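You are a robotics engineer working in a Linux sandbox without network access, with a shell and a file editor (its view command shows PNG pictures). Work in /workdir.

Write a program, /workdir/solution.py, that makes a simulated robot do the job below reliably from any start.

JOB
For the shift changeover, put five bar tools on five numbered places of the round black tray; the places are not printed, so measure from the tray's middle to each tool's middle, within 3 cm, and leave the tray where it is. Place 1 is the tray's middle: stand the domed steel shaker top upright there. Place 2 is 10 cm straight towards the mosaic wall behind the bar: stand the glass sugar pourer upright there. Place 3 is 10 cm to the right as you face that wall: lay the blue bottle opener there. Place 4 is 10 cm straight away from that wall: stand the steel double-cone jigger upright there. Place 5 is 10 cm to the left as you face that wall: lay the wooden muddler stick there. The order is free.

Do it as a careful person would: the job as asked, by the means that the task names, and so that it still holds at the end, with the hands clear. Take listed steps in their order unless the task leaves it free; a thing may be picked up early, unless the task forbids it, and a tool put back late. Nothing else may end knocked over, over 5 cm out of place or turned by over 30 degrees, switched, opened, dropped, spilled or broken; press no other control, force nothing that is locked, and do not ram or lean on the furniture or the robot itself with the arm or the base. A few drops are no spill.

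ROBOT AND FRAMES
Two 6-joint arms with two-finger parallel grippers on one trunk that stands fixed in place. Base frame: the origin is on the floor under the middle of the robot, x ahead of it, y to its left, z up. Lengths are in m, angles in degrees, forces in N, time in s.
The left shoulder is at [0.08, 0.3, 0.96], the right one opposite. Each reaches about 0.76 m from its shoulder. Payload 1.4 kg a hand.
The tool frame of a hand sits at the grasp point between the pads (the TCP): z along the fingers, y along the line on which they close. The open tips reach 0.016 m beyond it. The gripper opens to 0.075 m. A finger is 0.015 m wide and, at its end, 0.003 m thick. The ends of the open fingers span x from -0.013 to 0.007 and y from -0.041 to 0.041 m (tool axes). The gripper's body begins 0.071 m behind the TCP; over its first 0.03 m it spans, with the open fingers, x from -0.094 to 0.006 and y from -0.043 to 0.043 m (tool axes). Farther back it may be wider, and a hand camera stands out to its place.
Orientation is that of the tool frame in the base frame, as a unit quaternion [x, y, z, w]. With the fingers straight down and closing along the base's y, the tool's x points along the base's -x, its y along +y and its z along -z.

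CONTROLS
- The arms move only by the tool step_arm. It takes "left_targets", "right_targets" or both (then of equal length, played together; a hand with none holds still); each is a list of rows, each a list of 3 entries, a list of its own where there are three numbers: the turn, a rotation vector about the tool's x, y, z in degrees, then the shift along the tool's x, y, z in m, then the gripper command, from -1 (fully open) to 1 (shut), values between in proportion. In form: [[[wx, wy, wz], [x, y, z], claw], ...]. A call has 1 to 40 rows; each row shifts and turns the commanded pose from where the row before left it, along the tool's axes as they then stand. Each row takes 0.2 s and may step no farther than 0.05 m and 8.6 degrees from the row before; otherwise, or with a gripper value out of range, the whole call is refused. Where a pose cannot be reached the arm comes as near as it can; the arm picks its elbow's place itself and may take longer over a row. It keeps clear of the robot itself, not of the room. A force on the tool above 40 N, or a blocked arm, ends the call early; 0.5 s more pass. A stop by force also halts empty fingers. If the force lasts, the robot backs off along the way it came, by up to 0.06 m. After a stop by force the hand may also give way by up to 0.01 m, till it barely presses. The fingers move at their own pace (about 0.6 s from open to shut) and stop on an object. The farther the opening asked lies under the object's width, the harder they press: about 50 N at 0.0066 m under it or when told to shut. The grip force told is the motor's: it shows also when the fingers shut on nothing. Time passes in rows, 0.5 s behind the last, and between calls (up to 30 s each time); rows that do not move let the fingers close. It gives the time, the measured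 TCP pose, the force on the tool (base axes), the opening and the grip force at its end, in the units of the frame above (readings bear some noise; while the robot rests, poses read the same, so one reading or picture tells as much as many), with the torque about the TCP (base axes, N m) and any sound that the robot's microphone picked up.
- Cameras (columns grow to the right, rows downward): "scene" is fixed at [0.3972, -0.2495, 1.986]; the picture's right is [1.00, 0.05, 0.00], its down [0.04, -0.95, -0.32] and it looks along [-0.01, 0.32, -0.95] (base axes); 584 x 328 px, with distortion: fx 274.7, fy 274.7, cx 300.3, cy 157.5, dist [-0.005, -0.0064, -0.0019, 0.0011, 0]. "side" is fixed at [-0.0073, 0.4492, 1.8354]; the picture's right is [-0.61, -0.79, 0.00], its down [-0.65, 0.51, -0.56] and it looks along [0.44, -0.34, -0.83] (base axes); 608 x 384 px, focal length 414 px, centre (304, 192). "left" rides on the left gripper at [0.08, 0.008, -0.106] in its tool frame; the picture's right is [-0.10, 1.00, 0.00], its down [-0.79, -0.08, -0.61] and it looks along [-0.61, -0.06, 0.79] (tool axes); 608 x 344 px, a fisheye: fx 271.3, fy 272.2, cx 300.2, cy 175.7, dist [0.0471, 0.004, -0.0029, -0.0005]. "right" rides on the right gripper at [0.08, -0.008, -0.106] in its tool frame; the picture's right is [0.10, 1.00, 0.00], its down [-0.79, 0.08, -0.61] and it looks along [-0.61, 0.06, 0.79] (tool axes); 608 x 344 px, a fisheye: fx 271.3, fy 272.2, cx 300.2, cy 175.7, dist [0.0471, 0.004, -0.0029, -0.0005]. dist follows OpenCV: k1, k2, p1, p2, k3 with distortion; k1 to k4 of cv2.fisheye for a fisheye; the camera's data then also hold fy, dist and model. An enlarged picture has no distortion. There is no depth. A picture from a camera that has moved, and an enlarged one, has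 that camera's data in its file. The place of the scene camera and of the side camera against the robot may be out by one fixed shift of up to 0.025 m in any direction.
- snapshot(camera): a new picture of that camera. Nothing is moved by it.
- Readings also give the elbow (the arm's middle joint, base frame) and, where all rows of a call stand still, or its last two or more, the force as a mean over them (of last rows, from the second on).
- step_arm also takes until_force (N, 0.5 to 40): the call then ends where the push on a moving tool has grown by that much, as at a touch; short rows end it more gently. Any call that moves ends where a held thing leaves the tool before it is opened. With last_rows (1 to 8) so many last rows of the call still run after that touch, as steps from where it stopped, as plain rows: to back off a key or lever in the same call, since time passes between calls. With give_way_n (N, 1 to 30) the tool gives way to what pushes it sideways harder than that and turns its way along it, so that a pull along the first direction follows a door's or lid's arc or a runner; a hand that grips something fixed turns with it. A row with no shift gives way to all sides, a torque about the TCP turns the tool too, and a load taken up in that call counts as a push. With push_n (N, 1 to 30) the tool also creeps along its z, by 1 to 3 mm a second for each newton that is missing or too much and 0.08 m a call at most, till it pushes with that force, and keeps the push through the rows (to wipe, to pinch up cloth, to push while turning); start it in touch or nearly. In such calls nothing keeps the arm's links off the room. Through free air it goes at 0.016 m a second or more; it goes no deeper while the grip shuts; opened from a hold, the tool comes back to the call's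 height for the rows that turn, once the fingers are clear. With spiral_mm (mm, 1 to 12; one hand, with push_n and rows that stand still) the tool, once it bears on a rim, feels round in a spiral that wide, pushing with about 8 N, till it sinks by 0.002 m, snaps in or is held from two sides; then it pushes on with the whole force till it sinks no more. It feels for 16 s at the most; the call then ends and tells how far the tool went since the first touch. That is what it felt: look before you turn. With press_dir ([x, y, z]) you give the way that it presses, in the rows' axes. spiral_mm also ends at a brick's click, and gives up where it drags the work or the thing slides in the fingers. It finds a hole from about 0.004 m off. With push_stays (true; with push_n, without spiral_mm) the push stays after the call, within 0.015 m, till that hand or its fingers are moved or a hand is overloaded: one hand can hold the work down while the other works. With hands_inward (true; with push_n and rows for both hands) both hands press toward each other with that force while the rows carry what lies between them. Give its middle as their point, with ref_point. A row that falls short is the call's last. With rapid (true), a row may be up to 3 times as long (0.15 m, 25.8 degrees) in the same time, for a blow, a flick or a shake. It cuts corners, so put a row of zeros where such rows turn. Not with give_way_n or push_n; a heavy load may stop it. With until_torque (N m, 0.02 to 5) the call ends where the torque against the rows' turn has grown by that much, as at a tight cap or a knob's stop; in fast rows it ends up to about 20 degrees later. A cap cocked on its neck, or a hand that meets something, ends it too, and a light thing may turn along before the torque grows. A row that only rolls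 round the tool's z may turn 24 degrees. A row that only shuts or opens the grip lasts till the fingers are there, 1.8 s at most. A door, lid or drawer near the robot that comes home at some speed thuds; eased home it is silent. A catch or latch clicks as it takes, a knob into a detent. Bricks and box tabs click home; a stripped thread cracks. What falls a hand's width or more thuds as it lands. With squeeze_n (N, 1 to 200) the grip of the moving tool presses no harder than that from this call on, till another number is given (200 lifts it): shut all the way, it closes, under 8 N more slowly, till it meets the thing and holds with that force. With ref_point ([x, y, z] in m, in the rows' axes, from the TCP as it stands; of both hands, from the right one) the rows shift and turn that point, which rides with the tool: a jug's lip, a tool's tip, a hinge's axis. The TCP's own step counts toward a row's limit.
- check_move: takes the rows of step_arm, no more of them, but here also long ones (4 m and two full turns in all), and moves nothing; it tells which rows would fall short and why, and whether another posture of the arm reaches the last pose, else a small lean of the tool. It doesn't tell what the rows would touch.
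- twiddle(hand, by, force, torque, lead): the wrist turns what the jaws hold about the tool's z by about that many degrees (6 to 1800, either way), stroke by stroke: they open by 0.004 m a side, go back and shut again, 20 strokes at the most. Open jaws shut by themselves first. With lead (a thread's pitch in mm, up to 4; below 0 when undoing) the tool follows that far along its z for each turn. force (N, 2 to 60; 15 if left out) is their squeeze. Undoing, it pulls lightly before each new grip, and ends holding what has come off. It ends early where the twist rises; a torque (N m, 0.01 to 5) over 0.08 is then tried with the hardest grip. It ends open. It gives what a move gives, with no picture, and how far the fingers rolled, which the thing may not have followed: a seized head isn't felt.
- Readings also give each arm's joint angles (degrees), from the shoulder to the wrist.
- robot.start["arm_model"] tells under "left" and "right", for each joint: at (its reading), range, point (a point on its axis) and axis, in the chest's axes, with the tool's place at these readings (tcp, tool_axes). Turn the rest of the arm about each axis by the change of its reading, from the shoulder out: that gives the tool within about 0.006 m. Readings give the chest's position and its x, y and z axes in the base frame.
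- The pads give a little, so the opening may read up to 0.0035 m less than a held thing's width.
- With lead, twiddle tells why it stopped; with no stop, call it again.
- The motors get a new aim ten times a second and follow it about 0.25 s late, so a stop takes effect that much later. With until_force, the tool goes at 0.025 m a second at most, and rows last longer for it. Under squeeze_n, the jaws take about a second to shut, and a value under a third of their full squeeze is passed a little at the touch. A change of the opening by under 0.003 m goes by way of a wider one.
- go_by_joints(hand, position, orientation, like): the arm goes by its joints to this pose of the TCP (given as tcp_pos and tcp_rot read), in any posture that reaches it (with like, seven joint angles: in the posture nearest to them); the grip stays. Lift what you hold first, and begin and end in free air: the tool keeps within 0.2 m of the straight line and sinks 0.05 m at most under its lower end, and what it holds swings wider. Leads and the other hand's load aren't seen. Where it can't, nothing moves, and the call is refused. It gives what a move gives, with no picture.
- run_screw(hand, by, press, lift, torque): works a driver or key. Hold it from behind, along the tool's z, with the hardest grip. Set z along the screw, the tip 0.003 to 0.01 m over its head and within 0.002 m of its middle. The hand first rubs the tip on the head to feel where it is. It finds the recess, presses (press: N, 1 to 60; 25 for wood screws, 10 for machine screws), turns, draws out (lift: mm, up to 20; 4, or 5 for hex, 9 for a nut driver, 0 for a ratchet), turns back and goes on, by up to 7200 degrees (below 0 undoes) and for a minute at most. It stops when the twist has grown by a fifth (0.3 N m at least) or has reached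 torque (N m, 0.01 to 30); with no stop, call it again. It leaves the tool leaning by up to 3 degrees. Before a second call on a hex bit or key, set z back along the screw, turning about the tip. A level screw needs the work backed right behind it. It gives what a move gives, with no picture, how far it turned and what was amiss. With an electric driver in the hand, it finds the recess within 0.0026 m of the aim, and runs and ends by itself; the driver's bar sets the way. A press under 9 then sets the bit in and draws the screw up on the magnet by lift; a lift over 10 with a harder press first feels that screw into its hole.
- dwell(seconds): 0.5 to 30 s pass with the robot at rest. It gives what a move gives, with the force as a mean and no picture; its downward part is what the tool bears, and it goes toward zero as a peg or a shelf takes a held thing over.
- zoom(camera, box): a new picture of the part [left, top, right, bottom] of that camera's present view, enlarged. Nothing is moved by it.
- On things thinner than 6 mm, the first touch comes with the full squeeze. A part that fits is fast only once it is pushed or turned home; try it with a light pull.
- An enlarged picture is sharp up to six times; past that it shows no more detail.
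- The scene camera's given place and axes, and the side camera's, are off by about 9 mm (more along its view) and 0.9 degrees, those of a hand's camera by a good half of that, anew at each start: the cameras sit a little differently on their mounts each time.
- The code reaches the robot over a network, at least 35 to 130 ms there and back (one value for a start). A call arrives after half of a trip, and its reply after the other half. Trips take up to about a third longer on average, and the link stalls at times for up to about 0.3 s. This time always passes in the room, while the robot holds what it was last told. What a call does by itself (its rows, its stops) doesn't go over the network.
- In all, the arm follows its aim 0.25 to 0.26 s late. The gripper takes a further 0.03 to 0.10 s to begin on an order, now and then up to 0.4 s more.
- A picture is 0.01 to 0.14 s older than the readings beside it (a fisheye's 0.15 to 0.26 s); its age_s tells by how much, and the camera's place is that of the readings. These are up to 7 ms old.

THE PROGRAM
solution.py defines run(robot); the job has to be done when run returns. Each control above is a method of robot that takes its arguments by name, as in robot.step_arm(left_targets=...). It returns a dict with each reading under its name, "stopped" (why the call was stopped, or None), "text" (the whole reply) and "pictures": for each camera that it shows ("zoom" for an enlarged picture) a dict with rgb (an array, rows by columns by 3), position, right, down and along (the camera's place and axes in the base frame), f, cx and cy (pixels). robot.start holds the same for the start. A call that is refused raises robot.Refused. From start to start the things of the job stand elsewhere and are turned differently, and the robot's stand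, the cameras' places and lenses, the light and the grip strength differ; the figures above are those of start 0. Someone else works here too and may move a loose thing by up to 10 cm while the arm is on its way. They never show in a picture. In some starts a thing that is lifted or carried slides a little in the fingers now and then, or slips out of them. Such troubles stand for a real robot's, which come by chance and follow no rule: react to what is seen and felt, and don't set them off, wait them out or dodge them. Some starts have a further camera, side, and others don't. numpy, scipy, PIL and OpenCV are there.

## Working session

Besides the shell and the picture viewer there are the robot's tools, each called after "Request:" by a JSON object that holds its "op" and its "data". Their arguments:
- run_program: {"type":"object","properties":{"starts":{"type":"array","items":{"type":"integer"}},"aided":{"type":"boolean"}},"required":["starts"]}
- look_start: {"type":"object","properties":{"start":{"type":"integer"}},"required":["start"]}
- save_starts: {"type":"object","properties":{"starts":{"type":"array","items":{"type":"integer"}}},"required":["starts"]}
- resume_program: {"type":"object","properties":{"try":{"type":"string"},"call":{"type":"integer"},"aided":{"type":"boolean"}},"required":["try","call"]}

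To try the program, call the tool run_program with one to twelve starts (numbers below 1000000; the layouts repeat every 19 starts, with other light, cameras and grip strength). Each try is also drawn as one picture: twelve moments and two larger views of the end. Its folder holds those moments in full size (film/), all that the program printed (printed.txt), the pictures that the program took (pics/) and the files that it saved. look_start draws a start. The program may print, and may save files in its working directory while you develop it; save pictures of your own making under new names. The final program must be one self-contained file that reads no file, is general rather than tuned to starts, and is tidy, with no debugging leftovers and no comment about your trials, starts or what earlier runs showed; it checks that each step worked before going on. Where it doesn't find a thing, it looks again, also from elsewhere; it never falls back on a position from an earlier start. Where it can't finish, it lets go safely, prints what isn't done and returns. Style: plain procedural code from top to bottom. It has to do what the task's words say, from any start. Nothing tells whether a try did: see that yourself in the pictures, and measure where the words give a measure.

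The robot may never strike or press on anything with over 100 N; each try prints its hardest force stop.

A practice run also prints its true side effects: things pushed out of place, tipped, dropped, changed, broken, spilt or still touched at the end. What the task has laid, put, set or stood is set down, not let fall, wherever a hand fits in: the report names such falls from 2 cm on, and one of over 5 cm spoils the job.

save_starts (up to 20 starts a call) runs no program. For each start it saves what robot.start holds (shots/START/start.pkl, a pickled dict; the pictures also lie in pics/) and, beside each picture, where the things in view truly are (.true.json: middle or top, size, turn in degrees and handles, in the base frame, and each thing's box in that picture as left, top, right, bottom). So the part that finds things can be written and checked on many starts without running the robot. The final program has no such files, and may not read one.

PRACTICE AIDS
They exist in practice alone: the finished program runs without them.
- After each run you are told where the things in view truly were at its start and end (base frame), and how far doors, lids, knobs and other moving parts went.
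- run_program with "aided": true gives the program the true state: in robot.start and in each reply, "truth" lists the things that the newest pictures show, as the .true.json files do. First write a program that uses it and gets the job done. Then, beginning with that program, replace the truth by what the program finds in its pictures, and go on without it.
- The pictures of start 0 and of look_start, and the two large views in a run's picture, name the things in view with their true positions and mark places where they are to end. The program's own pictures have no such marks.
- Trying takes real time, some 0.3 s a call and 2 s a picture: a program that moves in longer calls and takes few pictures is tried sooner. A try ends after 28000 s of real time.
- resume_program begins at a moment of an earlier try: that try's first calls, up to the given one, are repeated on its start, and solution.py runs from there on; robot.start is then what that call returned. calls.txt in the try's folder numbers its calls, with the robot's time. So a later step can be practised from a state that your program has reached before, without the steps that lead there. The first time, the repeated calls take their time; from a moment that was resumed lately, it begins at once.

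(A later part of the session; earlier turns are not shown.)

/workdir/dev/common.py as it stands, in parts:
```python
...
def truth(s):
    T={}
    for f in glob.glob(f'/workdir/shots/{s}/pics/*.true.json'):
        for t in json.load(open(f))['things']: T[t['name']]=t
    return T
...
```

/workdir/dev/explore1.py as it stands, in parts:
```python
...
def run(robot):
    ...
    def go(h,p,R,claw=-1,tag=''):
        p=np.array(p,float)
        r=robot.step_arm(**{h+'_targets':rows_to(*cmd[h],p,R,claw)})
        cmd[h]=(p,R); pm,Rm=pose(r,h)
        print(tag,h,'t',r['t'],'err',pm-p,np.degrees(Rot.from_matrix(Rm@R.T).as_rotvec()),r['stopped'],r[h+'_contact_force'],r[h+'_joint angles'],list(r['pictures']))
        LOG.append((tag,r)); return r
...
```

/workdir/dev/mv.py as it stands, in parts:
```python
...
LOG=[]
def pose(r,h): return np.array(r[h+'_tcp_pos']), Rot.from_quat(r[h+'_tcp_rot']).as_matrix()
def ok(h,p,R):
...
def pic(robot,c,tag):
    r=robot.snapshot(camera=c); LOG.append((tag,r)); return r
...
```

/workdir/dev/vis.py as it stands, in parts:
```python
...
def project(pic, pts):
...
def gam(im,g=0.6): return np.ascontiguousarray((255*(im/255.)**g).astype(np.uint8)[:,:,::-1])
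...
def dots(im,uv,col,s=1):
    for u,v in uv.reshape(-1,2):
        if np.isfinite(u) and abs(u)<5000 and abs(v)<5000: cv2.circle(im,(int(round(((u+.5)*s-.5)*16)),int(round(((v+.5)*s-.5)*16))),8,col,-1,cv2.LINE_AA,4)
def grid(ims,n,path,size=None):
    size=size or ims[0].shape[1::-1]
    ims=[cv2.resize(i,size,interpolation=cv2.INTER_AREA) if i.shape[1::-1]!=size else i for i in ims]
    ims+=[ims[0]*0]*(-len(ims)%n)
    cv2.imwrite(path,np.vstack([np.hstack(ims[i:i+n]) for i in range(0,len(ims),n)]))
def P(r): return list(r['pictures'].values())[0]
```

View /workdir/v/a.png

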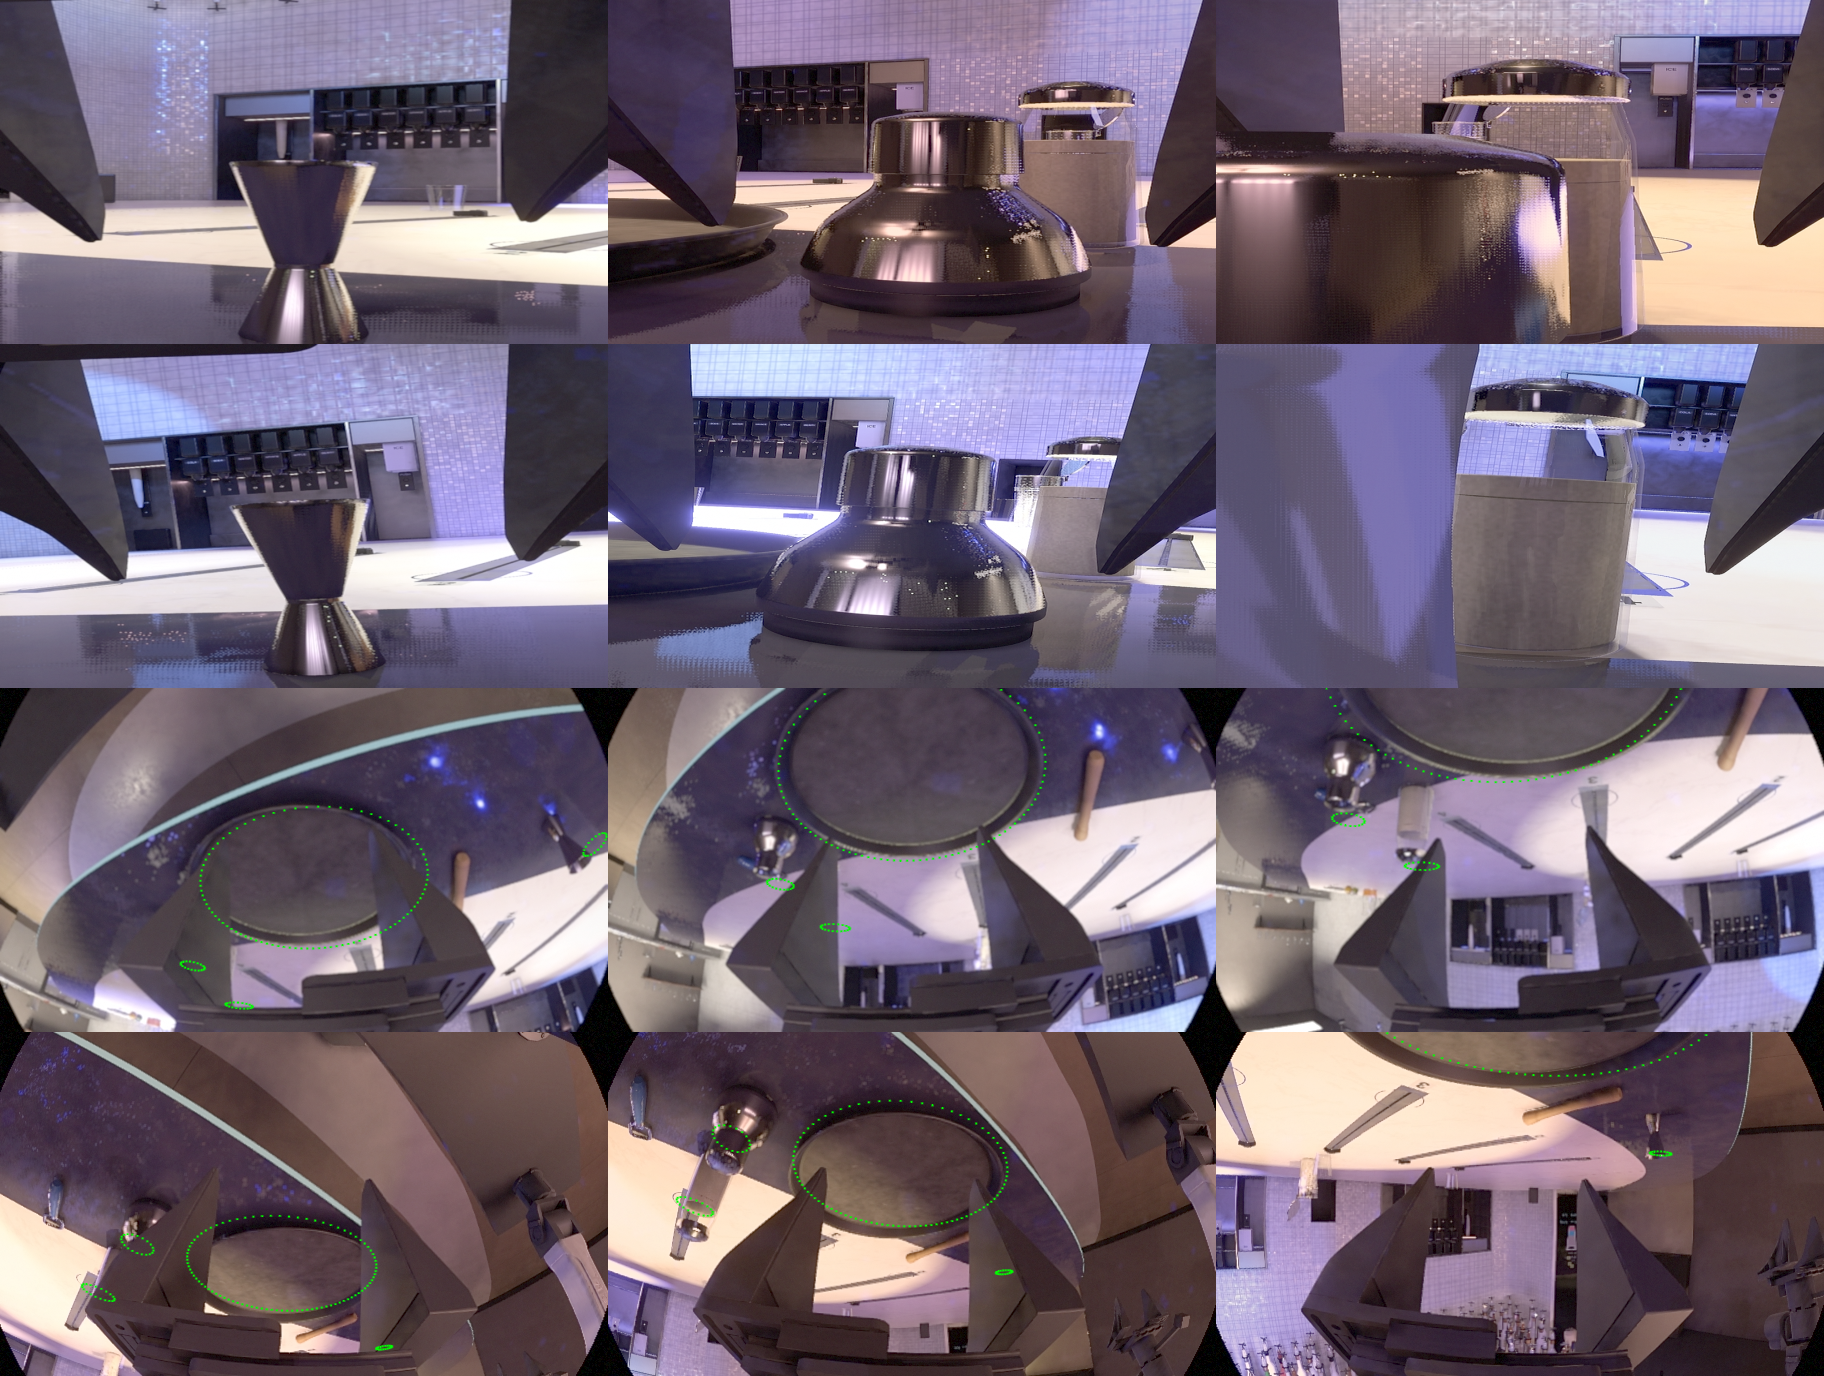

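```bash
cd /workdir/dev; python3 -c "
from vis import *; from common import *
ims=[]
for s,names in [(6,['jigger']),(14,['shaker top']),(6,['sugar pourer'])]:
    L=pickle.load(open(f'../runs/005_start{s}/log.pkl','rb'))
    for t,r in L:
        if t.startswith('sidezoom') and t[9:] in names:
            p=P(r); print({k:(v if k!='rgb' else v.shape) for k,v in p.items()}, np.array(truth(s)[t[9:]]['centre'])-p['position'])
            im=gam(p['rgb'],0.5)[::-1,::-1].copy()
            im=cv2.resize(im[:,60:340],None,fx=2,fy=2,interpolation=cv2.INTER_CUBIC)
            for y in range(0,688,50): cv2.line(im,(0,y),(12,y),(0,255,0)); cv2.putText(im,str(y),(14,y+4),0,.4,(0,255,0))
            for x in range(0,560,50): cv2.line(im,(x,0),(x,12),(0,255,0)); cv2.putText(im,str(x),(x-10,24),0,.4,(0,255,0))
            ims.append(im)
grid(ims,3,'../v/a.png')
"
```

```text
{'position': array([0.3207, 0.3778, 0.9732]), 'right': array([-0.2025,  0.9762,  0.0783]), 'down': array([ 0.0151, -0.0767,  0.9969]), 'along': array([9.791e-01, 2.031e-01, 7.000e-04]), 'f': 763.8, 'cx': 304.5, 'cy': 289.9, 'age_s': 0.213, 'rgb': (608, 608, 3)} [ 0.2243  0.0532 -0.0292]
{'position': array([ 0.2983, -0.2346,  0.9695]), 'right': array([-0.3554,  0.9311, -0.0827]), 'down': array([-0.0316,  0.0765,  0.9966]), 'along': array([0.9342, 0.3568, 0.0022]), 'f': 763.8, 'cx': 304.5, 'cy': 289.9, 'age_s': 0.182, 'rgb': (608, 608, 3)} [ 0.2207  0.0766 -0.0235]
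{'position': array([ 0.4621, -0.2247,  0.9885]), 'right': array([ 0.0609,  0.9945, -0.085 ]), 'down': array([0.0345, 0.083 , 0.996 ]), 'along': array([ 0.9975, -0.0636, -0.0293]), 'f': 763.8, 'cx': 304.5, 'cy': 289.9, 'age_s': 0.212, 'rgb': (608, 608, 3)} [ 0.2329 -0.0233 -0.0215]
```

View /workdir/v/a.png

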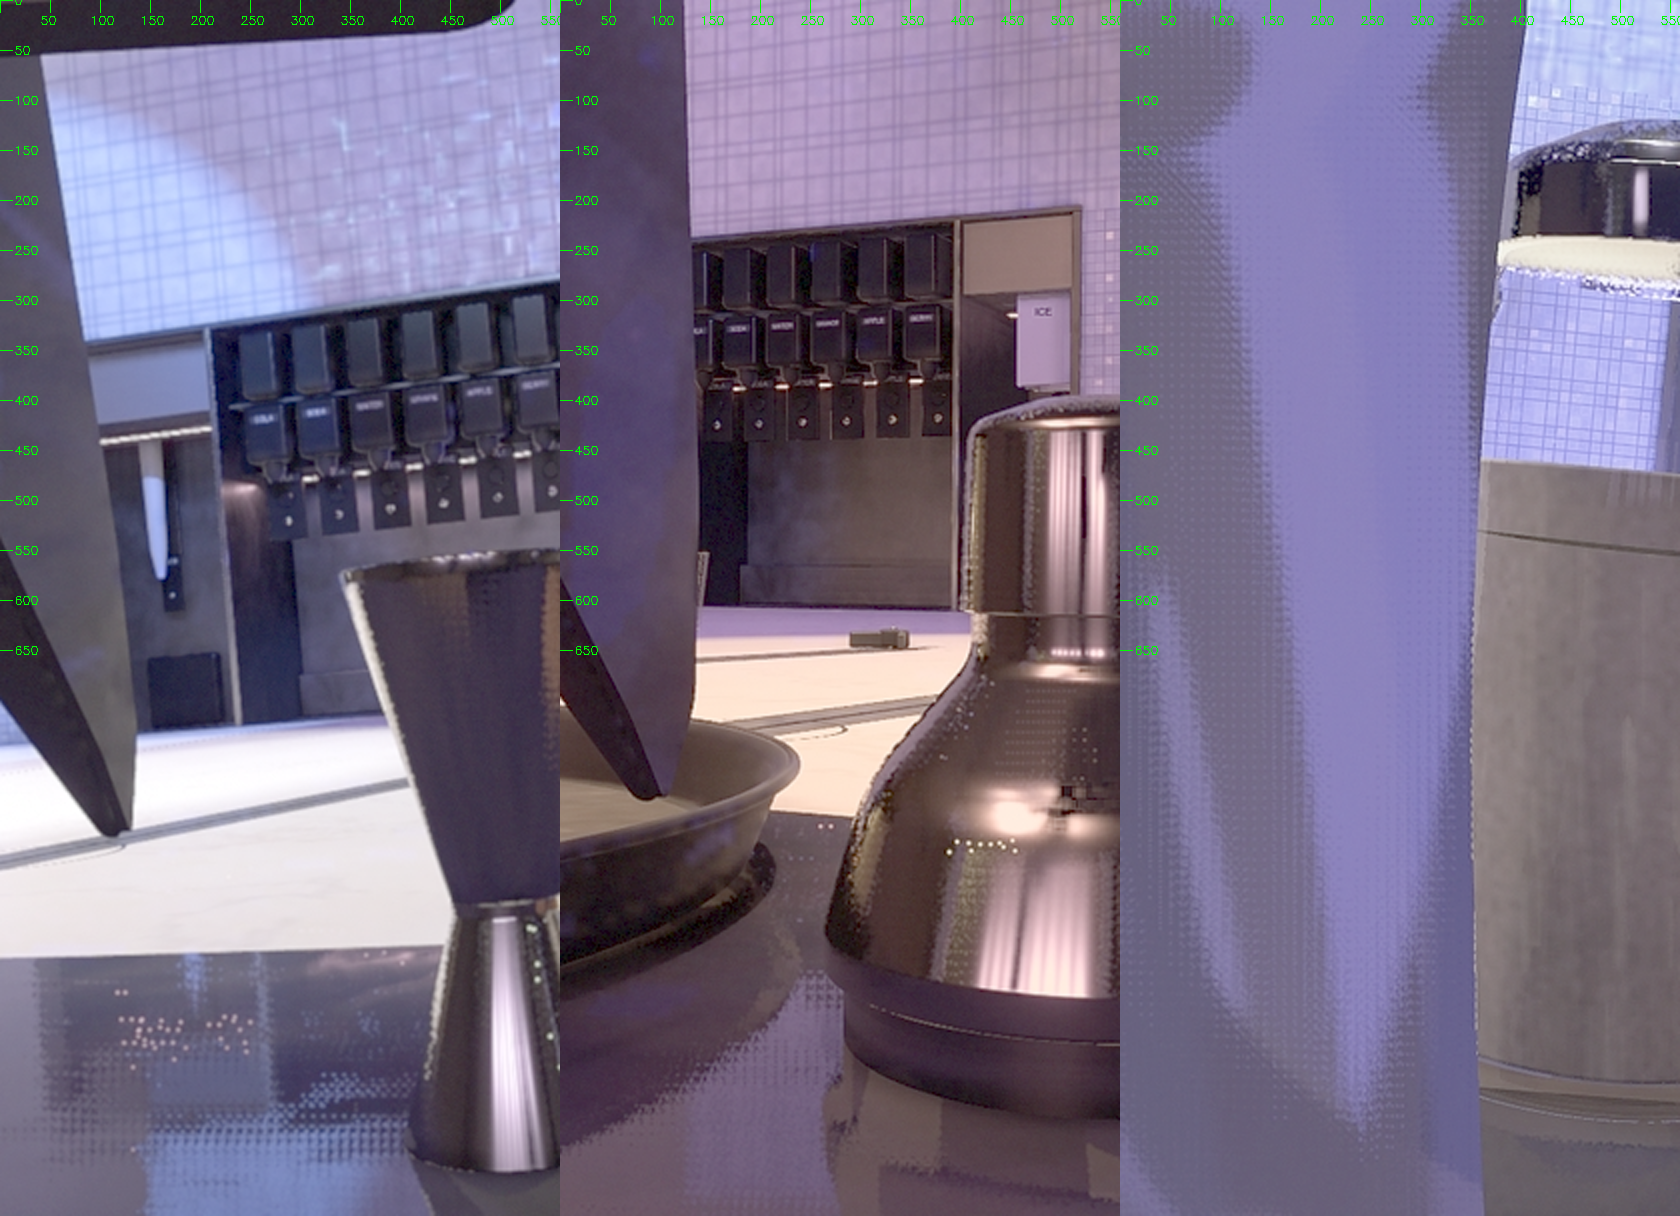

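```bash
cd /workdir/dev; python3 -c "
from vis import *; from common import *
ims=[]
for s,names in [(6,['jigger']),(14,['shaker top']),(6,['sugar pourer'])]:
    L=pickle.load(open(f'../runs/005_start{s}/log.pkl','rb'))
    for t,r in L:
        if t.startswith('sidezoom') and t[9:] in names:
            p=P(r)
            im=gam(p['rgb'],0.5)[::-1,::-1].copy()
            for y in range(0,608,25): cv2.line(im,(0,y),(12,y),(0,255,0)); cv2.putText(im,str(y),(14,y+4),0,.35,(0,255,0))
            for x in range(0,608,50): cv2.line(im,(x,0),(x,12),(0,255,0)); cv2.putText(im,str(x),(x-10,24),0,.35,(0,255,0))
            ims.append(im)
grid(ims,3,'../v/a.png')
"
```

```text
(no output)
```

View /workdir/v/a.png

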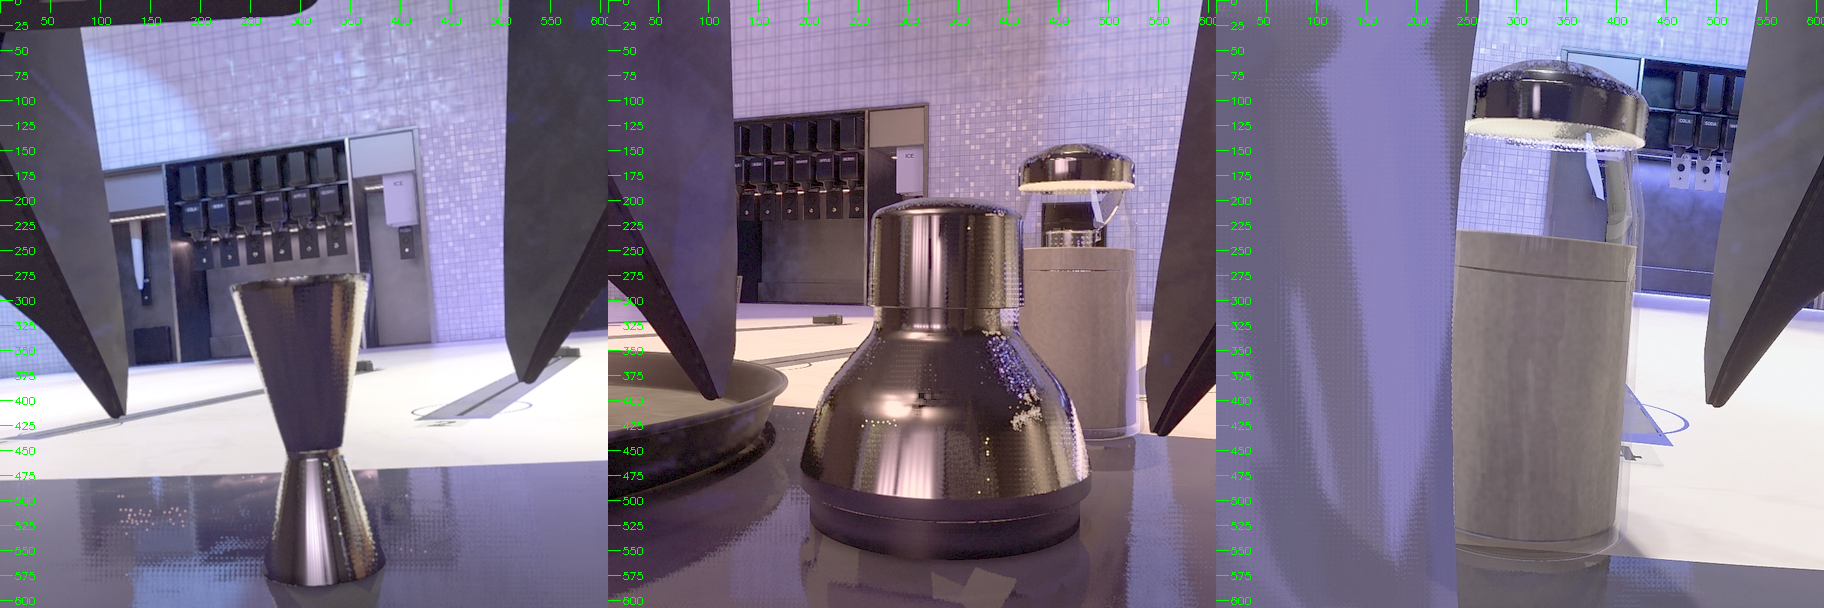

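```bash
cd /workdir/dev; cat >> vis.py <<'EOF'
def ortho(pic,c,z,w,h,res):
    xs=c[0]+(h/2-np.arange(int(h/res)))[:,None]*0; 
    X,Y=np.meshgrid(c[0]+h/2-np.arange(int(h/res))*res,c[1]+w/2-np.arange(int(w/res))*res,indexing='ij')
    uv=project(pic,np.stack([X,Y,0*X+z],-1)).astype(np.float32)
    return cv2.remap(pic['rgb'],uv[...,0],uv[...,1],cv2.INTER_CUBIC)
EOF
python3 -c "
from vis import *; from common import *
L=dict(pickle.load(open('../runs/004_start3/log.pkl','rb'))); T=truth(3)
ims=[]
for n,z,w,res in [('round tray',0.924,0.4,0.4/600),('muddler',0.914,0.24,0.0004),('bottle opener',0.91,0.24,0.0004)]:
    im=gam(ortho(P(L['zoom scene '+n]),T[n]['centre'],z,w,w,res))
    im=cv2.resize(im,(600,600))
    for y in range(0,600,25): cv2.line(im,(0,y),(12,y),(0,255,0)); cv2.putText(im,str(y),(14,y+4),0,.35,(0,255,0))
    for x in range(0,600,50): cv2.line(im,(x,0),(x,12),(0,255,0)); cv2.putText(im,str(x),(x-10,24),0,.35,(0,255,0))
    ims.append(im)
grid(ims,3,'../v/a.png')
"
```

```text
(no output)
```

View /workdir/v/a.png

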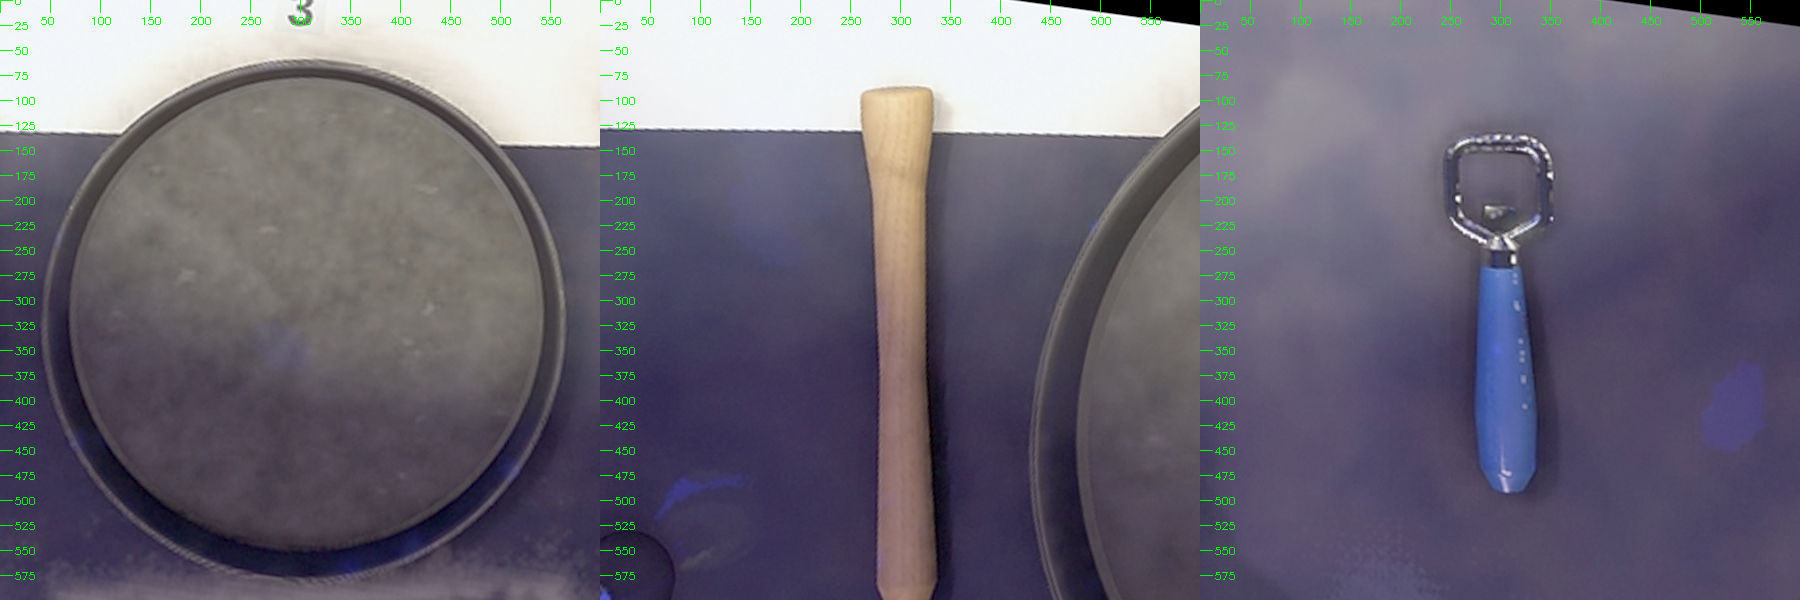

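```bash
cd /workdir/dev; cat > model.py <<'EOF'
import cv2, numpy as np
from scipy.spatial.transform import Rotation as Rot
from vis import project
UP=np.array([0,0,1.0])
# (height along the axis from the middle, radius, shows as a line)
def prof(rows,mid): 
    a=np.array(rows,float); a[:,0]-=mid; return a
SHAPES={
 'jigger':prof([(0,0.0188,0),(0.035,0.0088,1),(0.088,0.0212,1)],0.044),
 'shaker top':prof([(0,0.039,0),(0.009,0.039,0),(0.013,0.0425,0),(0.028,0.0385,0),(0.038,0.034,0),(0.054,0.022,0),(0.062,0.0225,1),(0.088,0.0222,1),(0.093,0.008,0)],0.0465),
 'sugar pourer':prof([(0,0.031,0),(0.0855,0.031,1),(0.1,0.031,0),(0.114,0.028,1),(0.127,0.0275,1),(0.135,0.008,0)],0.0675),
 'muddler':prof([(-0.1025,0.008,0),(-0.095,0.012,0),(-0.022,0.010,0),(0.02,0.0092,0),(0.064,0.011,0),(0.095,0.014,0),(0.1025,0.0135,0)],0),
 'bottle opener':prof([(-0.07,0.006,0),(-0.06,0.011,0),(-0.034,0.0115,0),(0.018,0.0075,0)],0),
 'round tray':prof([(0,0.163,0),(0.0225,0.175,1)],0.012),
}
def outline(name,middle,axis,eye,gap=0.003):
    S=SHAPES[name]; s,r=S[:,0],S[:,1]
    to=eye-middle; high=to@axis; flat=to-high*axis; far=max(np.linalg.norm(flat),1e-6)
    e1=flat/far; e2=np.cross(axis,e1)
    n=np.column_stack([np.diff(s),-np.diff(r)]); length=np.hypot(*n.T); n/=length[:,None]
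    faces=np.vstack([[0,-1],n,[0,1]])
    pts=[];tan=[]
    for i in range(len(s)):
        a=np.linspace(0,2*np.pi,max(8,int(2*np.pi*r[i]/gap)),endpoint=False)
        f0,f1=[nr*(far*np.cos(a)-r[i])+nz*(high-s[i])>0 for nr,nz in faces[i:i+2]]
        a=a[(f0|f1) if S[i,2] else f0!=f1]
        pts.append(np.column_stack([r[i]*np.cos(a),r[i]*np.sin(a),0*a+s[i]])); tan.append(np.column_stack([-np.sin(a),np.cos(a),0*a]))
    for i,(nr,nz) in enumerate(n):
        c=(r[i]-nz*(high-s[i])/nr)/far
        if abs(c)<1:
            k=max(1,int(length[i]/gap)); t=(np.arange(k)+.5)/k
            for a in (np.arccos(c),-np.arccos(c)):
                p0,p1=[np.array([r[j]*np.cos(a),r[j]*np.sin(a),s[j]]) for j in (i,i+1)]
                pts.append(p0+t[:,None]*(p1-p0)); tan.append(np.tile((p1-p0)/length[i],(k,1)))
    pts=np.vstack(pts);tan=np.vstack(tan)
    ray=np.array([far,0,high])-pts; ray/=np.linalg.norm(ray,axis=1)[:,None]
    q=pts[:,None]+ray[:,None]*np.linspace(0.004,0.12,20)[:,None]
    hidden=(np.hypot(q[...,0],q[...,1])<np.interp(q[...,2],s,r,left=0,right=0)-0.0007).any(1)
    B=np.array([e1,e2,axis])
    return middle+pts[~hidden]@B, tan[~hidden]@B
def edge_field(rgb,blur=1.0,spread=0,k=3.0):
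    g=cv2.GaussianBlur(np.log(rgb.astype(np.float32)+12),(0,0),blur)
    gx=cv2.Scharr(g,-1,1,0);gy=cv2.Scharr(g,-1,0,1)
    xx,xy,yy=(gx*gx).sum(2),(gx*gy).sum(2),(gy*gy).sum(2)
    m=xx+yy
    F=np.dstack([xx-yy,2*xy])/(m+k*k*np.median(m[m>0]))[...,None]
    return cv2.GaussianBlur(F,(0,0),spread) if spread else F
def normals(pic,pts,tan):
    uv=project(pic,pts); t=project(pic,pts+1e-4*tan)-uv; t/=np.linalg.norm(t,axis=-1,keepdims=True)+1e-12
    return uv,np.stack([-t[...,1],t[...,0]],-1)
def sample(F,uv):
    sh=uv.shape[:-1]; m=uv.reshape(-1,sh[-1],2).astype(np.float32)
    return cv2.remap(F,m,None,cv2.INTER_LINEAR).reshape(*sh,-1)
def match(F,uv,n):
    f=sample(F,uv); return f[...,0]*(n[...,0]**2-n[...,1]**2)+f[...,1]*2*n[...,0]*n[...,1]
def moved(pic,rv,dp,pivot=None):
    R=Rot.from_rotvec(rv).as_matrix(); q=dict(pic); pivot=pic['position'] if pivot is None else pivot
    for k in('right','down','along'): q[k]=R@pic[k]
    q['position']=pivot+R@(pic['position']-pivot)+dp
    return q
EOF
cat > ana1.py <<'EOF'
import sys
from model import *; from vis import *; from common import *
from scipy.optimize import minimize
np.set_printoptions(precision=1,suppress=True,linewidth=200)
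def world_edges(T,eye):
    P_,Tn,W=[],[],[]
    for n,t in T.items():
        ax=np.array([np.cos(np.radians(t['yaw'])),np.sin(np.radians(t['yaw'])),0]) if n in('muddler','bottle opener') else UP
        c=np.array(t['centre'])
        p,tn=outline(n,c,ax,eye,gap=np.linalg.norm(c-eye)*(0.02 if n=='round tray' else 0.01)); P_.append(p);Tn.append(tn)
    return np.vstack(P_),np.vstack(Tn)
def fingermask(h):
    m=np.ones((344,608),np.uint8)
    poly=[(125,344),(125,262),(205,135),(245,135),(245,270),(355,280),(360,150),(385,150),(470,265),(470,344)] if h=='right' else [(130,344),(130,270),(225,140),(250,140),(250,290),(325,270),(378,270),(370,125),(400,125),(520,255),(480,344)]
    cv2.fillPoly(m,[np.array(poly)],0); return m
def localise(p,T,h,tcp):
    pts,tan=world_edges(T,p['position']); m=fingermask(h)[...,None]
    F=edge_field(p['rgb'])*m
    Fs={s:cv2.GaussianBlur(F,(0,0),s) for s in (4,2,1)}; Fs[0]=F
    def sc(x,s):
        q=moved(p,np.radians(x[:3]),x[3:]/200); uv,n=normals(q,pts,tan); return -match(Fs[s],uv,n).sum()+0.5*(x[3:]**2).sum()
    g=np.arange(-6,6.1,1.0)
    C=sorted([(sc(np.r_[a,b,c,0,0,0],4),a,b,c) for a in g for b in g for c in g])
    best=None
    for c in C[:4]:
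        x=np.r_[c[1:],0,0,0]
        for s in (4,2,1,0):
            r=minimize(sc,x,args=(s,),method='Nelder-Mead',options=dict(initial_simplex=np.vstack([x,x+np.eye(6)*0.3*(s+1)]),xatol=0.02,fatol=0.02)); x=r.x
        if best is None or r.fun<best[0]: best=(r.fun,x)
    x=best[1]; q=moved(p,np.radians(x[:3]),x[3:]/200)
    return q,x,-best[0],pts
if __name__=='__main__':
  out=[]
  for s in [14,6,11]:
    L=pickle.load(open(f'../runs/005_start{s}/log.pkl','rb')); T=truth(s); ims=[]
    for t,r in L:
        if t.startswith('cal'):
            h=t.split()[1]; p=P(r); tcp=np.array(r[h+'_tcp_pos']); R=Rot.from_quat(r[h+'_tcp_rot']).as_matrix()
            q,x,sc,pts=localise(p,T,h,tcp)
            dR=Rot.from_rotvec(np.radians(x[:3])); dt=q['position']+dR.apply(tcp-p['position'])-tcp
            print(s,t,int(sc),'rot(base)',x[:3],'rot(tool)',R.T@x[:3],'cam',x[3:]*5,'tcp',dt*1000,'tcp(tool)',R.T@dt*1000,flush=True)
            im=gam(p['rgb']); dots(im,project(q,pts),(0,255,0)); ims.append(im)
            out.append((s,h,r[h+'_joint angles'],tcp,R,x[:3],dt,sc))
    grid(ims[::2][:9],3,f'../v/loc{s}.png')
  pickle.dump(out,open('ana1.pkl','wb'))
EOF
time python3 ana1.py
```

```text
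Traceback (most recent call last):
  File "/workdir/dev/ana1.py", line 38, in <module>
    h=t.split()[1]; p=P(r); tcp=np.array(r[h+'_tcp_pos']); R=Rot.from_quat(r[h+'_tcp_rot']).as_matrix()
                                         ~^^^^^^^^^^^^^^
KeyError: 'left_tcp_pos'

real	0m1.366s
user	0m0.743s
sys	0m0.511s
```

```bash
cd /workdir/dev; python3 - <<'EOF'
import re
s=open('ana1.py').read()
s=s.replace("        if t.startswith('cal'):\n            h=t.split()[1]; p=P(r);","        if 'left_tcp_pos' in r: last=r\n        if t.startswith('cal'):\n            h=t.split()[1]; p=P(r); r=last;")
open('ana1.py','w').write(s)
EOF
time python3 ana1.py
```

```text
14 cal left 0 142 rot(base) [-1.7 -0.3  4.7] rot(tool) [ 0.6 -1.  -4.9] cam [-4.8  0.6 -1.2] tcp [-0.6  5.2  0.7] tcp(tool) [ 2.5  4.5 -1.2]
14 cal left 1 212 rot(base) [-2.1 -0.   5. ] rot(tool) [-0.4 -0.8 -5.4] cam [-4.2 -8.7 -3.6] tcp [ 0.3 -1.8 -1.7] tcp(tool) [-0.2 -1.5  2. ]
14 cal left 2 247 rot(base) [-2.5  0.5  4.2] rot(tool) [-0.8 -0.6 -4.8] cam [ -3.7 -13.   -2.1] tcp [ 0.1 -5.7 -0.7] tcp(tool) [-1.4 -5.2  2. ]
14 cal left 3 111 rot(base) [-4.6  1.5  1.4] rot(tool) [ 1.7 -0.4 -4.7] cam [-0.4  5.4 -1.2] tcp [1.  8.5 0.3] tcp(tool) [ 1.2  8.2 -2.2]
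14 cal left 4 203 rot(base) [-3.1 -0.7  3.9] rot(tool) [ 0.7 -1.9 -4.6] cam [-7.   2.5 -6. ] tcp [-2.6  6.4 -1.8] tcp(tool) [ 5.3  4.8 -0.5]
14 cal left 5 212 rot(base) [-1.   0.4  4.7] rot(tool) [-1.1 -0.2 -4.7] cam [ -5.2 -12.5  -0.5] tcp [-0.1 -5.7 -0.1] tcp(tool) [-2.7 -4.8  1.3]
14 cal left 6 151 rot(base) [-1.9  0.8  4.9] rot(tool) [-0.1  0.  -5.3] cam [-5.6 -9.   2.5] tcp [ 0.  -4.2  3.9] tcp(tool) [-4.5 -2.2 -2.8]
14 cal left 7 196 rot(base) [-2.  -0.2  4.7] rot(tool) [ 0.1 -1.  -5. ] cam [-1.2 -8.9 -2. ] tcp [ 0.5 -1.8 -1.1] tcp(tool) [ 0.  -1.5  1.4]
14 cal left 8 235 rot(base) [-2.1 -1.5  4.8] rot(tool) [-0.1 -1.4 -5.2] cam [-0.2 -8.1 -2.7] tcp [ 1.6 -0.6  0.4] tcp(tool) [-1.6 -0.6  0.3]
14 cal left 9 214 rot(base) [-2.   0.1  5. ] rot(tool) [-0.4 -0.7 -5.3] cam [ -7.8 -11.1   1.1] tcp [-3.5 -4.1  2.6] tcp(tool) [ 0.3 -5.2 -3. ]
14 cal right 0 116 rot(base) [ 5.7  3.  -4.4] rot(tool) [-5.4 -1.5  5.4] cam [ 0.6 -6.7 -5.6] tcp [ 1.5 -3.1 -2. ] tcp(tool) [ 1.3 -3.3  1.8]
14 cal right 1 271 rot(base) [ 1.3  4.9 -1.6] rot(tool) [-3.1  2.9  3.2] cam [2.6 0.1 0.1] tcp [-0.7 -0.8 -5. ] tcp(tool) [ 3.1 -0.1  4.1]
14 cal right 2 273 rot(base) [ 1.2  5.5 -1.2] rot(tool) [-2.7  3.5  3.8] cam [0.8 2.3 3.1] tcp [-0.8  1.1 -4.1] tcp(tool) [2.5 1.4 3.2]
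14 cal right 3 174 rot(base) [ 0.9  5.  -0.3] rot(tool) [-2.1  3.2  3.3] cam [-4.  -3.1  2.7] tcp [-3.6 -3.6 -4.2] tcp(tool) [ 6.3 -0.3 -1.7]
14 cal right 4 283 rot(base) [ 1.2  4.8 -1.2] rot(tool) [-3.1  2.9  2.8] cam [ 2.4  0.1 -0.2] tcp [-1.3 -0.3 -5.4] tcp(tool) [3.4 0.6 4.4]
14 cal right 5 328 rot(base) [ 1.8  5.5 -2. ] rot(tool) [-4.   2.1  4.1] cam [-2.3  3.5  2.1] tcp [-5.1  3.2 -1.3] tcp(tool) [1.2 6.  0.8]
14 cal right 6 190 rot(base) [ 1.7  4.1 -1.7] rot(tool) [-1.8  2.9  3.2] cam [ 4.9  0.5 -0. ] tcp [ 1.6 -0.4 -5.5] tcp(tool) [ 0.7 -1.9  5.4]
14 cal right 7 246 rot(base) [ 0.9  5.6 -2.1] rot(tool) [-4.3  2.   3.8] cam [-2.1 -0.6 -0.6] tcp [-5.2 -1.5 -4.1] tcp(tool) [4.7 4.7 1.7]
14 cal right 8 301 rot(base) [ 3.6  4.  -1.6] rot(tool) [-3.5  2.9  3.4] cam [ 6.8  2.8 -0.9] tcp [ 3.4  3.8 -5.9] tcp(tool) [-1.4  2.7  7.2]
14 cal right 9 286 rot(base) [ 1.2  4.8 -1.6] rot(tool) [-3.   2.8  3.2] cam [ 2.   0.4 -0. ] tcp [-1.3 -0.5 -5.1] tcp(tool) [3.3 0.5 4.1]
6 cal left 0 107 rot(base) [ 1.  -2.2  0.6] rot(tool) [-1.9 -1.4 -0.2] cam [-5.5  1.6  1.3] tcp [-1.6  4.   3.5] tcp(tool) [ 2.6  2.7 -4.1]
6 cal left 1 300 rot(base) [ 0.8 -2.   0.5] rot(tool) [-1.7 -1.4  0.2] cam [-5.4  4.4 -0.5] tcp [-2.7  6.2  2.2] tcp(tool) [ 3.8  4.2 -4.2]
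6 cal left 2 211 rot(base) [ 0.9 -1.2  0.9] rot(tool) [-1.6 -0.7  0.2] cam [-3.   2.   0.6] tcp [-1.4  4.1  2. ] tcp(tool) [ 1.1  3.  -3.6]
6 cal left 3 178 rot(base) [0.1 0.1 0.5] rot(tool) [-0.4  0.1 -0.2] cam [-2.1 12.4  4.2] tcp [-1.5 13.4  3.9] tcp(tool) [ 1.1 11.1 -8.5]
6 cal left 4 294 rot(base) [ 1.2 -2.5  0.8] rot(tool) [-2.3 -1.7  0.2] cam [-8.1  1.1 -1.9] tcp [-4.6  3.7  1.3] tcp(tool) [ 4.7  1.1 -3.6]
6 cal left 5 301 rot(base) [ 0.9 -1.7  0.7] rot(tool) [-1.9 -0.8  0.1] cam [-4.9  3.4 -0.9] tcp [-2.1  5.4  0.6] tcp(tool) [ 4.2  3.1 -2.6]
6 cal left 6 196 rot(base) [ 1.  -2.   0.9] rot(tool) [-2.4 -0.3 -0.1] cam [-5.6 -0.1  1.9] tcp [-1.9  2.2  3.1] tcp(tool) [ 1.6  0.4 -4. ]
6 cal left 7 298 rot(base) [ 1.4 -1.6  0.8] rot(tool) [-1.6 -1.6  0.1] cam [-6.2 -0.4 -0.9] tcp [-4.   2.7  1.6] tcp(tool) [ 3.2  2.  -3.4]
6 cal left 8 326 rot(base) [ 1.5 -1.4  0.7] rot(tool) [-1.7 -1.3 -0. ] cam [-8.2  1.2  1.2] tcp [-6.5  4.2  3.7] tcp(tool) [ 4.6  3.9 -6.2]
6 cal left 9 299 rot(base) [ 1.  -2.3  0.6] rot(tool) [-2.  -1.6  0.2] cam [-6.9  3.1 -2. ] tcp [-3.8  5.2  1.1] tcp(tool) [ 4.8  2.9 -3.4]
6 cal right 0 151 rot(base) [ 0.1  3.9 -0.6] rot(tool) [-2.2  3.1  1. ] cam [-5.2 -9.1 15.4] tcp [-10.8  -9.7  10.6] tcp(tool) [ 12.4  -1.8 -13. ]
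6 cal right 1 248 rot(base) [-1.8  2.4  0.4] rot(tool) [-0.1  3.  -0.4] cam [ 8.1 -9.6 -5.4] tcp [  4.9 -11.  -11.4] tcp(tool) [  6.9 -11.8   9.4]
6 cal right 2 245 rot(base) [-1.8  2.6  0.1] rot(tool) [-0.1  3.2 -0.1] cam [ 4.5 -7.1 -5.4] tcp [  2.8  -8.  -12.6] tcp(tool) [ 9.8 -8.1  8.2]
6 cal right 3 189 rot(base) [-2.9  2.7 -0.6] rot(tool) [ 0.9  3.8 -0.4] cam [-1.3 -5.3 -1.9] tcp [ -0.5  -6.4 -10.9] tcp(tool) [11.3 -4.9  2.9]
6 cal right 4 258 rot(base) [-2.1  2.   0.8] rot(tool) [ 0.2  2.8 -1. ] cam [ 6.7 -7.6 -8.8] tcp [  3.4  -8.9 -14.7] tcp(tool) [ 8.3 -9.3 12.3]
6 cal right 5 277 rot(base) [-1.4  3.2  0.5] rot(tool) [-1.3  3.2  0. ] cam [ 6.5 -5.  -2.4] tcp [ 2.1 -6.  -8.8] tcp(tool) [ 6.3 -5.6  6.9]
6 cal right 6 282 rot(base) [-1.8  2.2  0.3] rot(tool) [ 1.2  2.5 -0.4] cam [ 5.3 -8.6 -7.9] tcp [  2.5 -10.2 -13.3] tcp(tool) [  4.1 -12.7  10.5]
6 cal right 7 267 rot(base) [-2.1  2.3  0.1] rot(tool) [-1.   3.  -0.2] cam [ 2.9 -5.3 -4.4] tcp [ -0.2  -7.9 -10.4] tcp(tool) [10.4 -2.3  7.6]
6 cal right 8 303 rot(base) [-0.3  3.3  0.5] rot(tool) [-0.5  3.2 -0.3] cam [ 4.9 -7.9 -3.3] tcp [ 0.9 -7.3 -9.8] tcp(tool) [ 4.6 -7.3  8.7]
6 cal right 9 255 rot(base) [-2.1  2.2  0.5] rot(tool) [ 0.2  3.  -0.6] cam [ 6.8 -7.1 -7.3] tcp [  3.6  -8.8 -13.3] tcp(tool) [ 7.4 -9.3 11.3]
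11 cal left 0 136 rot(base) [ 1.   0.  -1.4] rot(tool) [-0.6  0.4  1.5] cam [4.8 2.1 1. ] tcp [3.6 1.6 0.2] tcp(tool) [-2.6  2.9  0.3]
11 cal left 1 226 rot(base) [ 1.1  0.3 -1.4] rot(tool) [-0.2  0.8  1.6] cam [2.6 3.6 5.8] tcp [0.9 2.4 4.1] tcp(tool) [-1.5  2.5 -3.8]
11 cal left 2 163 rot(base) [ 1.3  0.2 -0.7] rot(tool) [-0.4  0.7  1.3] cam [-0.   0.2  5.6] tcp [-0.9 -0.6  3.8] tcp(tool) [-2.  -0.9 -3.3]
11 cal left 3 137 rot(base) [ 2.8  0.3 -0.8] rot(tool) [-0.8  1.4  2.5] cam [ 2.2 -2.   6.9] tcp [ 1.4 -3.7  3.4] tcp(tool) [-4.3 -2.8  0.3]
11 cal left 4 234 rot(base) [ 1.1  0.5 -1.3] rot(tool) [-0.2  0.9  1.6] cam [2.5 3.6 7.1] tcp [0.7 2.4 5.1] tcp(tool) [-1.8  2.5 -4.8]
11 cal left 5 248 rot(base) [ 1.5  0.2 -1.1] rot(tool) [-0.6  1.   1.5] cam [5.2 0.3 2.7] tcp [3.6 0.2 0.5] tcp(tool) [-2.8  2.1  0.7]
11 cal left 6 205 rot(base) [ 1.2  1.  -1. ] rot(tool) [0.4 1.4 1.2] cam [ 5.1 -0.2  9.4] tcp [ 2.5 -0.1  6.3] tcp(tool) [-3.9  2.8 -4.8]
11 cal left 7 221 rot(base) [ 1.5  0.  -1.2] rot(tool) [-0.9  0.3  1.7] cam [3.1 1.5 0.3] tcp [ 2.6  0.9 -0.4] tcp(tool) [-2.3  1.   1.2]
11 cal left 8 221 rot(base) [ 1.1  0.5 -1.3] rot(tool) [-0.5  0.5  1.6] cam [2.7 2.5 4.4] tcp [1.9 1.1 3.2] tcp(tool) [-3.1  1.  -2.1]
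11 cal left 9 238 rot(base) [ 1.3  0.6 -1.3] rot(tool) [-0.3  1.1  1.6] cam [4.3 2.7 5.8] tcp [2.4 1.8 3.6] tcp(tool) [-2.9  2.6 -2.6]
11 cal right 0 85 rot(base) [-1.5 -0.1  2.2] rot(tool) [ 0.9  0.7 -2.4] cam [-8.7 -5.5  3.3] tcp [-10.7  -5.    2. ] tcp(tool) [11.2  1.5 -4. ]
11 cal right 1 165 rot(base) [-1.1  1.6  2.2] rot(tool) [-0.8  1.9 -2.1] cam [ 0.8 -1.3  2.1] tcp [-3.6  1.  -1.8] tcp(tool) [3.1 2.7 0.6]
11 cal right 2 276 rot(base) [-1.2  1.4  1.4] rot(tool) [-0.7  1.8 -1.3] cam [-4.2 -0.9  0.9] tcp [-6.8  0.9 -3.1] tcp(tool) [ 6.1  4.3 -1. ]
11 cal right 3 223 rot(base) [-1.5  2.1  1.5] rot(tool) [-1.1  2.5 -1. ] cam [ 0.9 -4.   2. ] tcp [-1.1 -1.1 -3.8] tcp(tool) [ 4.  -0.4  0.9]
11 cal right 4 167 rot(base) [-1.   1.8  1.6] rot(tool) [-0.8  2.  -1.4] cam [-0.  -0.8  2.7] tcp [-4.   0.8 -1.4] tcp(tool) [ 3.3  2.8 -0. ]
11 cal right 5 212 rot(base) [-0.8  1.7  1.6] rot(tool) [-1.2  1.8 -1.2] cam [-1.6  1.6  4.2] tcp [-5.9  2.9  0.6] tcp(tool) [ 2.   6.1 -1.6]
11 cal right 6 198 rot(base) [-0.7  0.9  1.5] rot(tool) [ 0.   1.3 -1.4] cam [-0.3 -0.4 -1.6] tcp [-2.3  1.5 -3.9] tcp(tool) [3.5 1.1 3. ]
11 cal right 7 270 rot(base) [-0.9  1.5  1.1] rot(tool) [-1.2  1.4 -0.9] cam [-4.9 -1.4  1.5] tcp [-8.5 -1.2 -1.7] tcp(tool) [ 5.7  6.4 -1.8]
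11 cal right 8 229 rot(base) [0.  1.6 1.6] rot(tool) [-0.9  1.6 -1.4] cam [-1.5  2.3  3.1] tcp [-4.   5.5 -0.1] tcp(tool) [ 3.   5.9 -1.3]
11 cal right 9 163 rot(base) [-0.8  1.7  1.8] rot(tool) [-1.   1.8 -1.5] cam [-1.2 -2.8  2.6] tcp [-5.3 -0.8 -1.1] tcp(tool) [ 4.9  2.1 -1.1]
real	1m45.058s
user	1m44.313s
sys	0m0.896s
```

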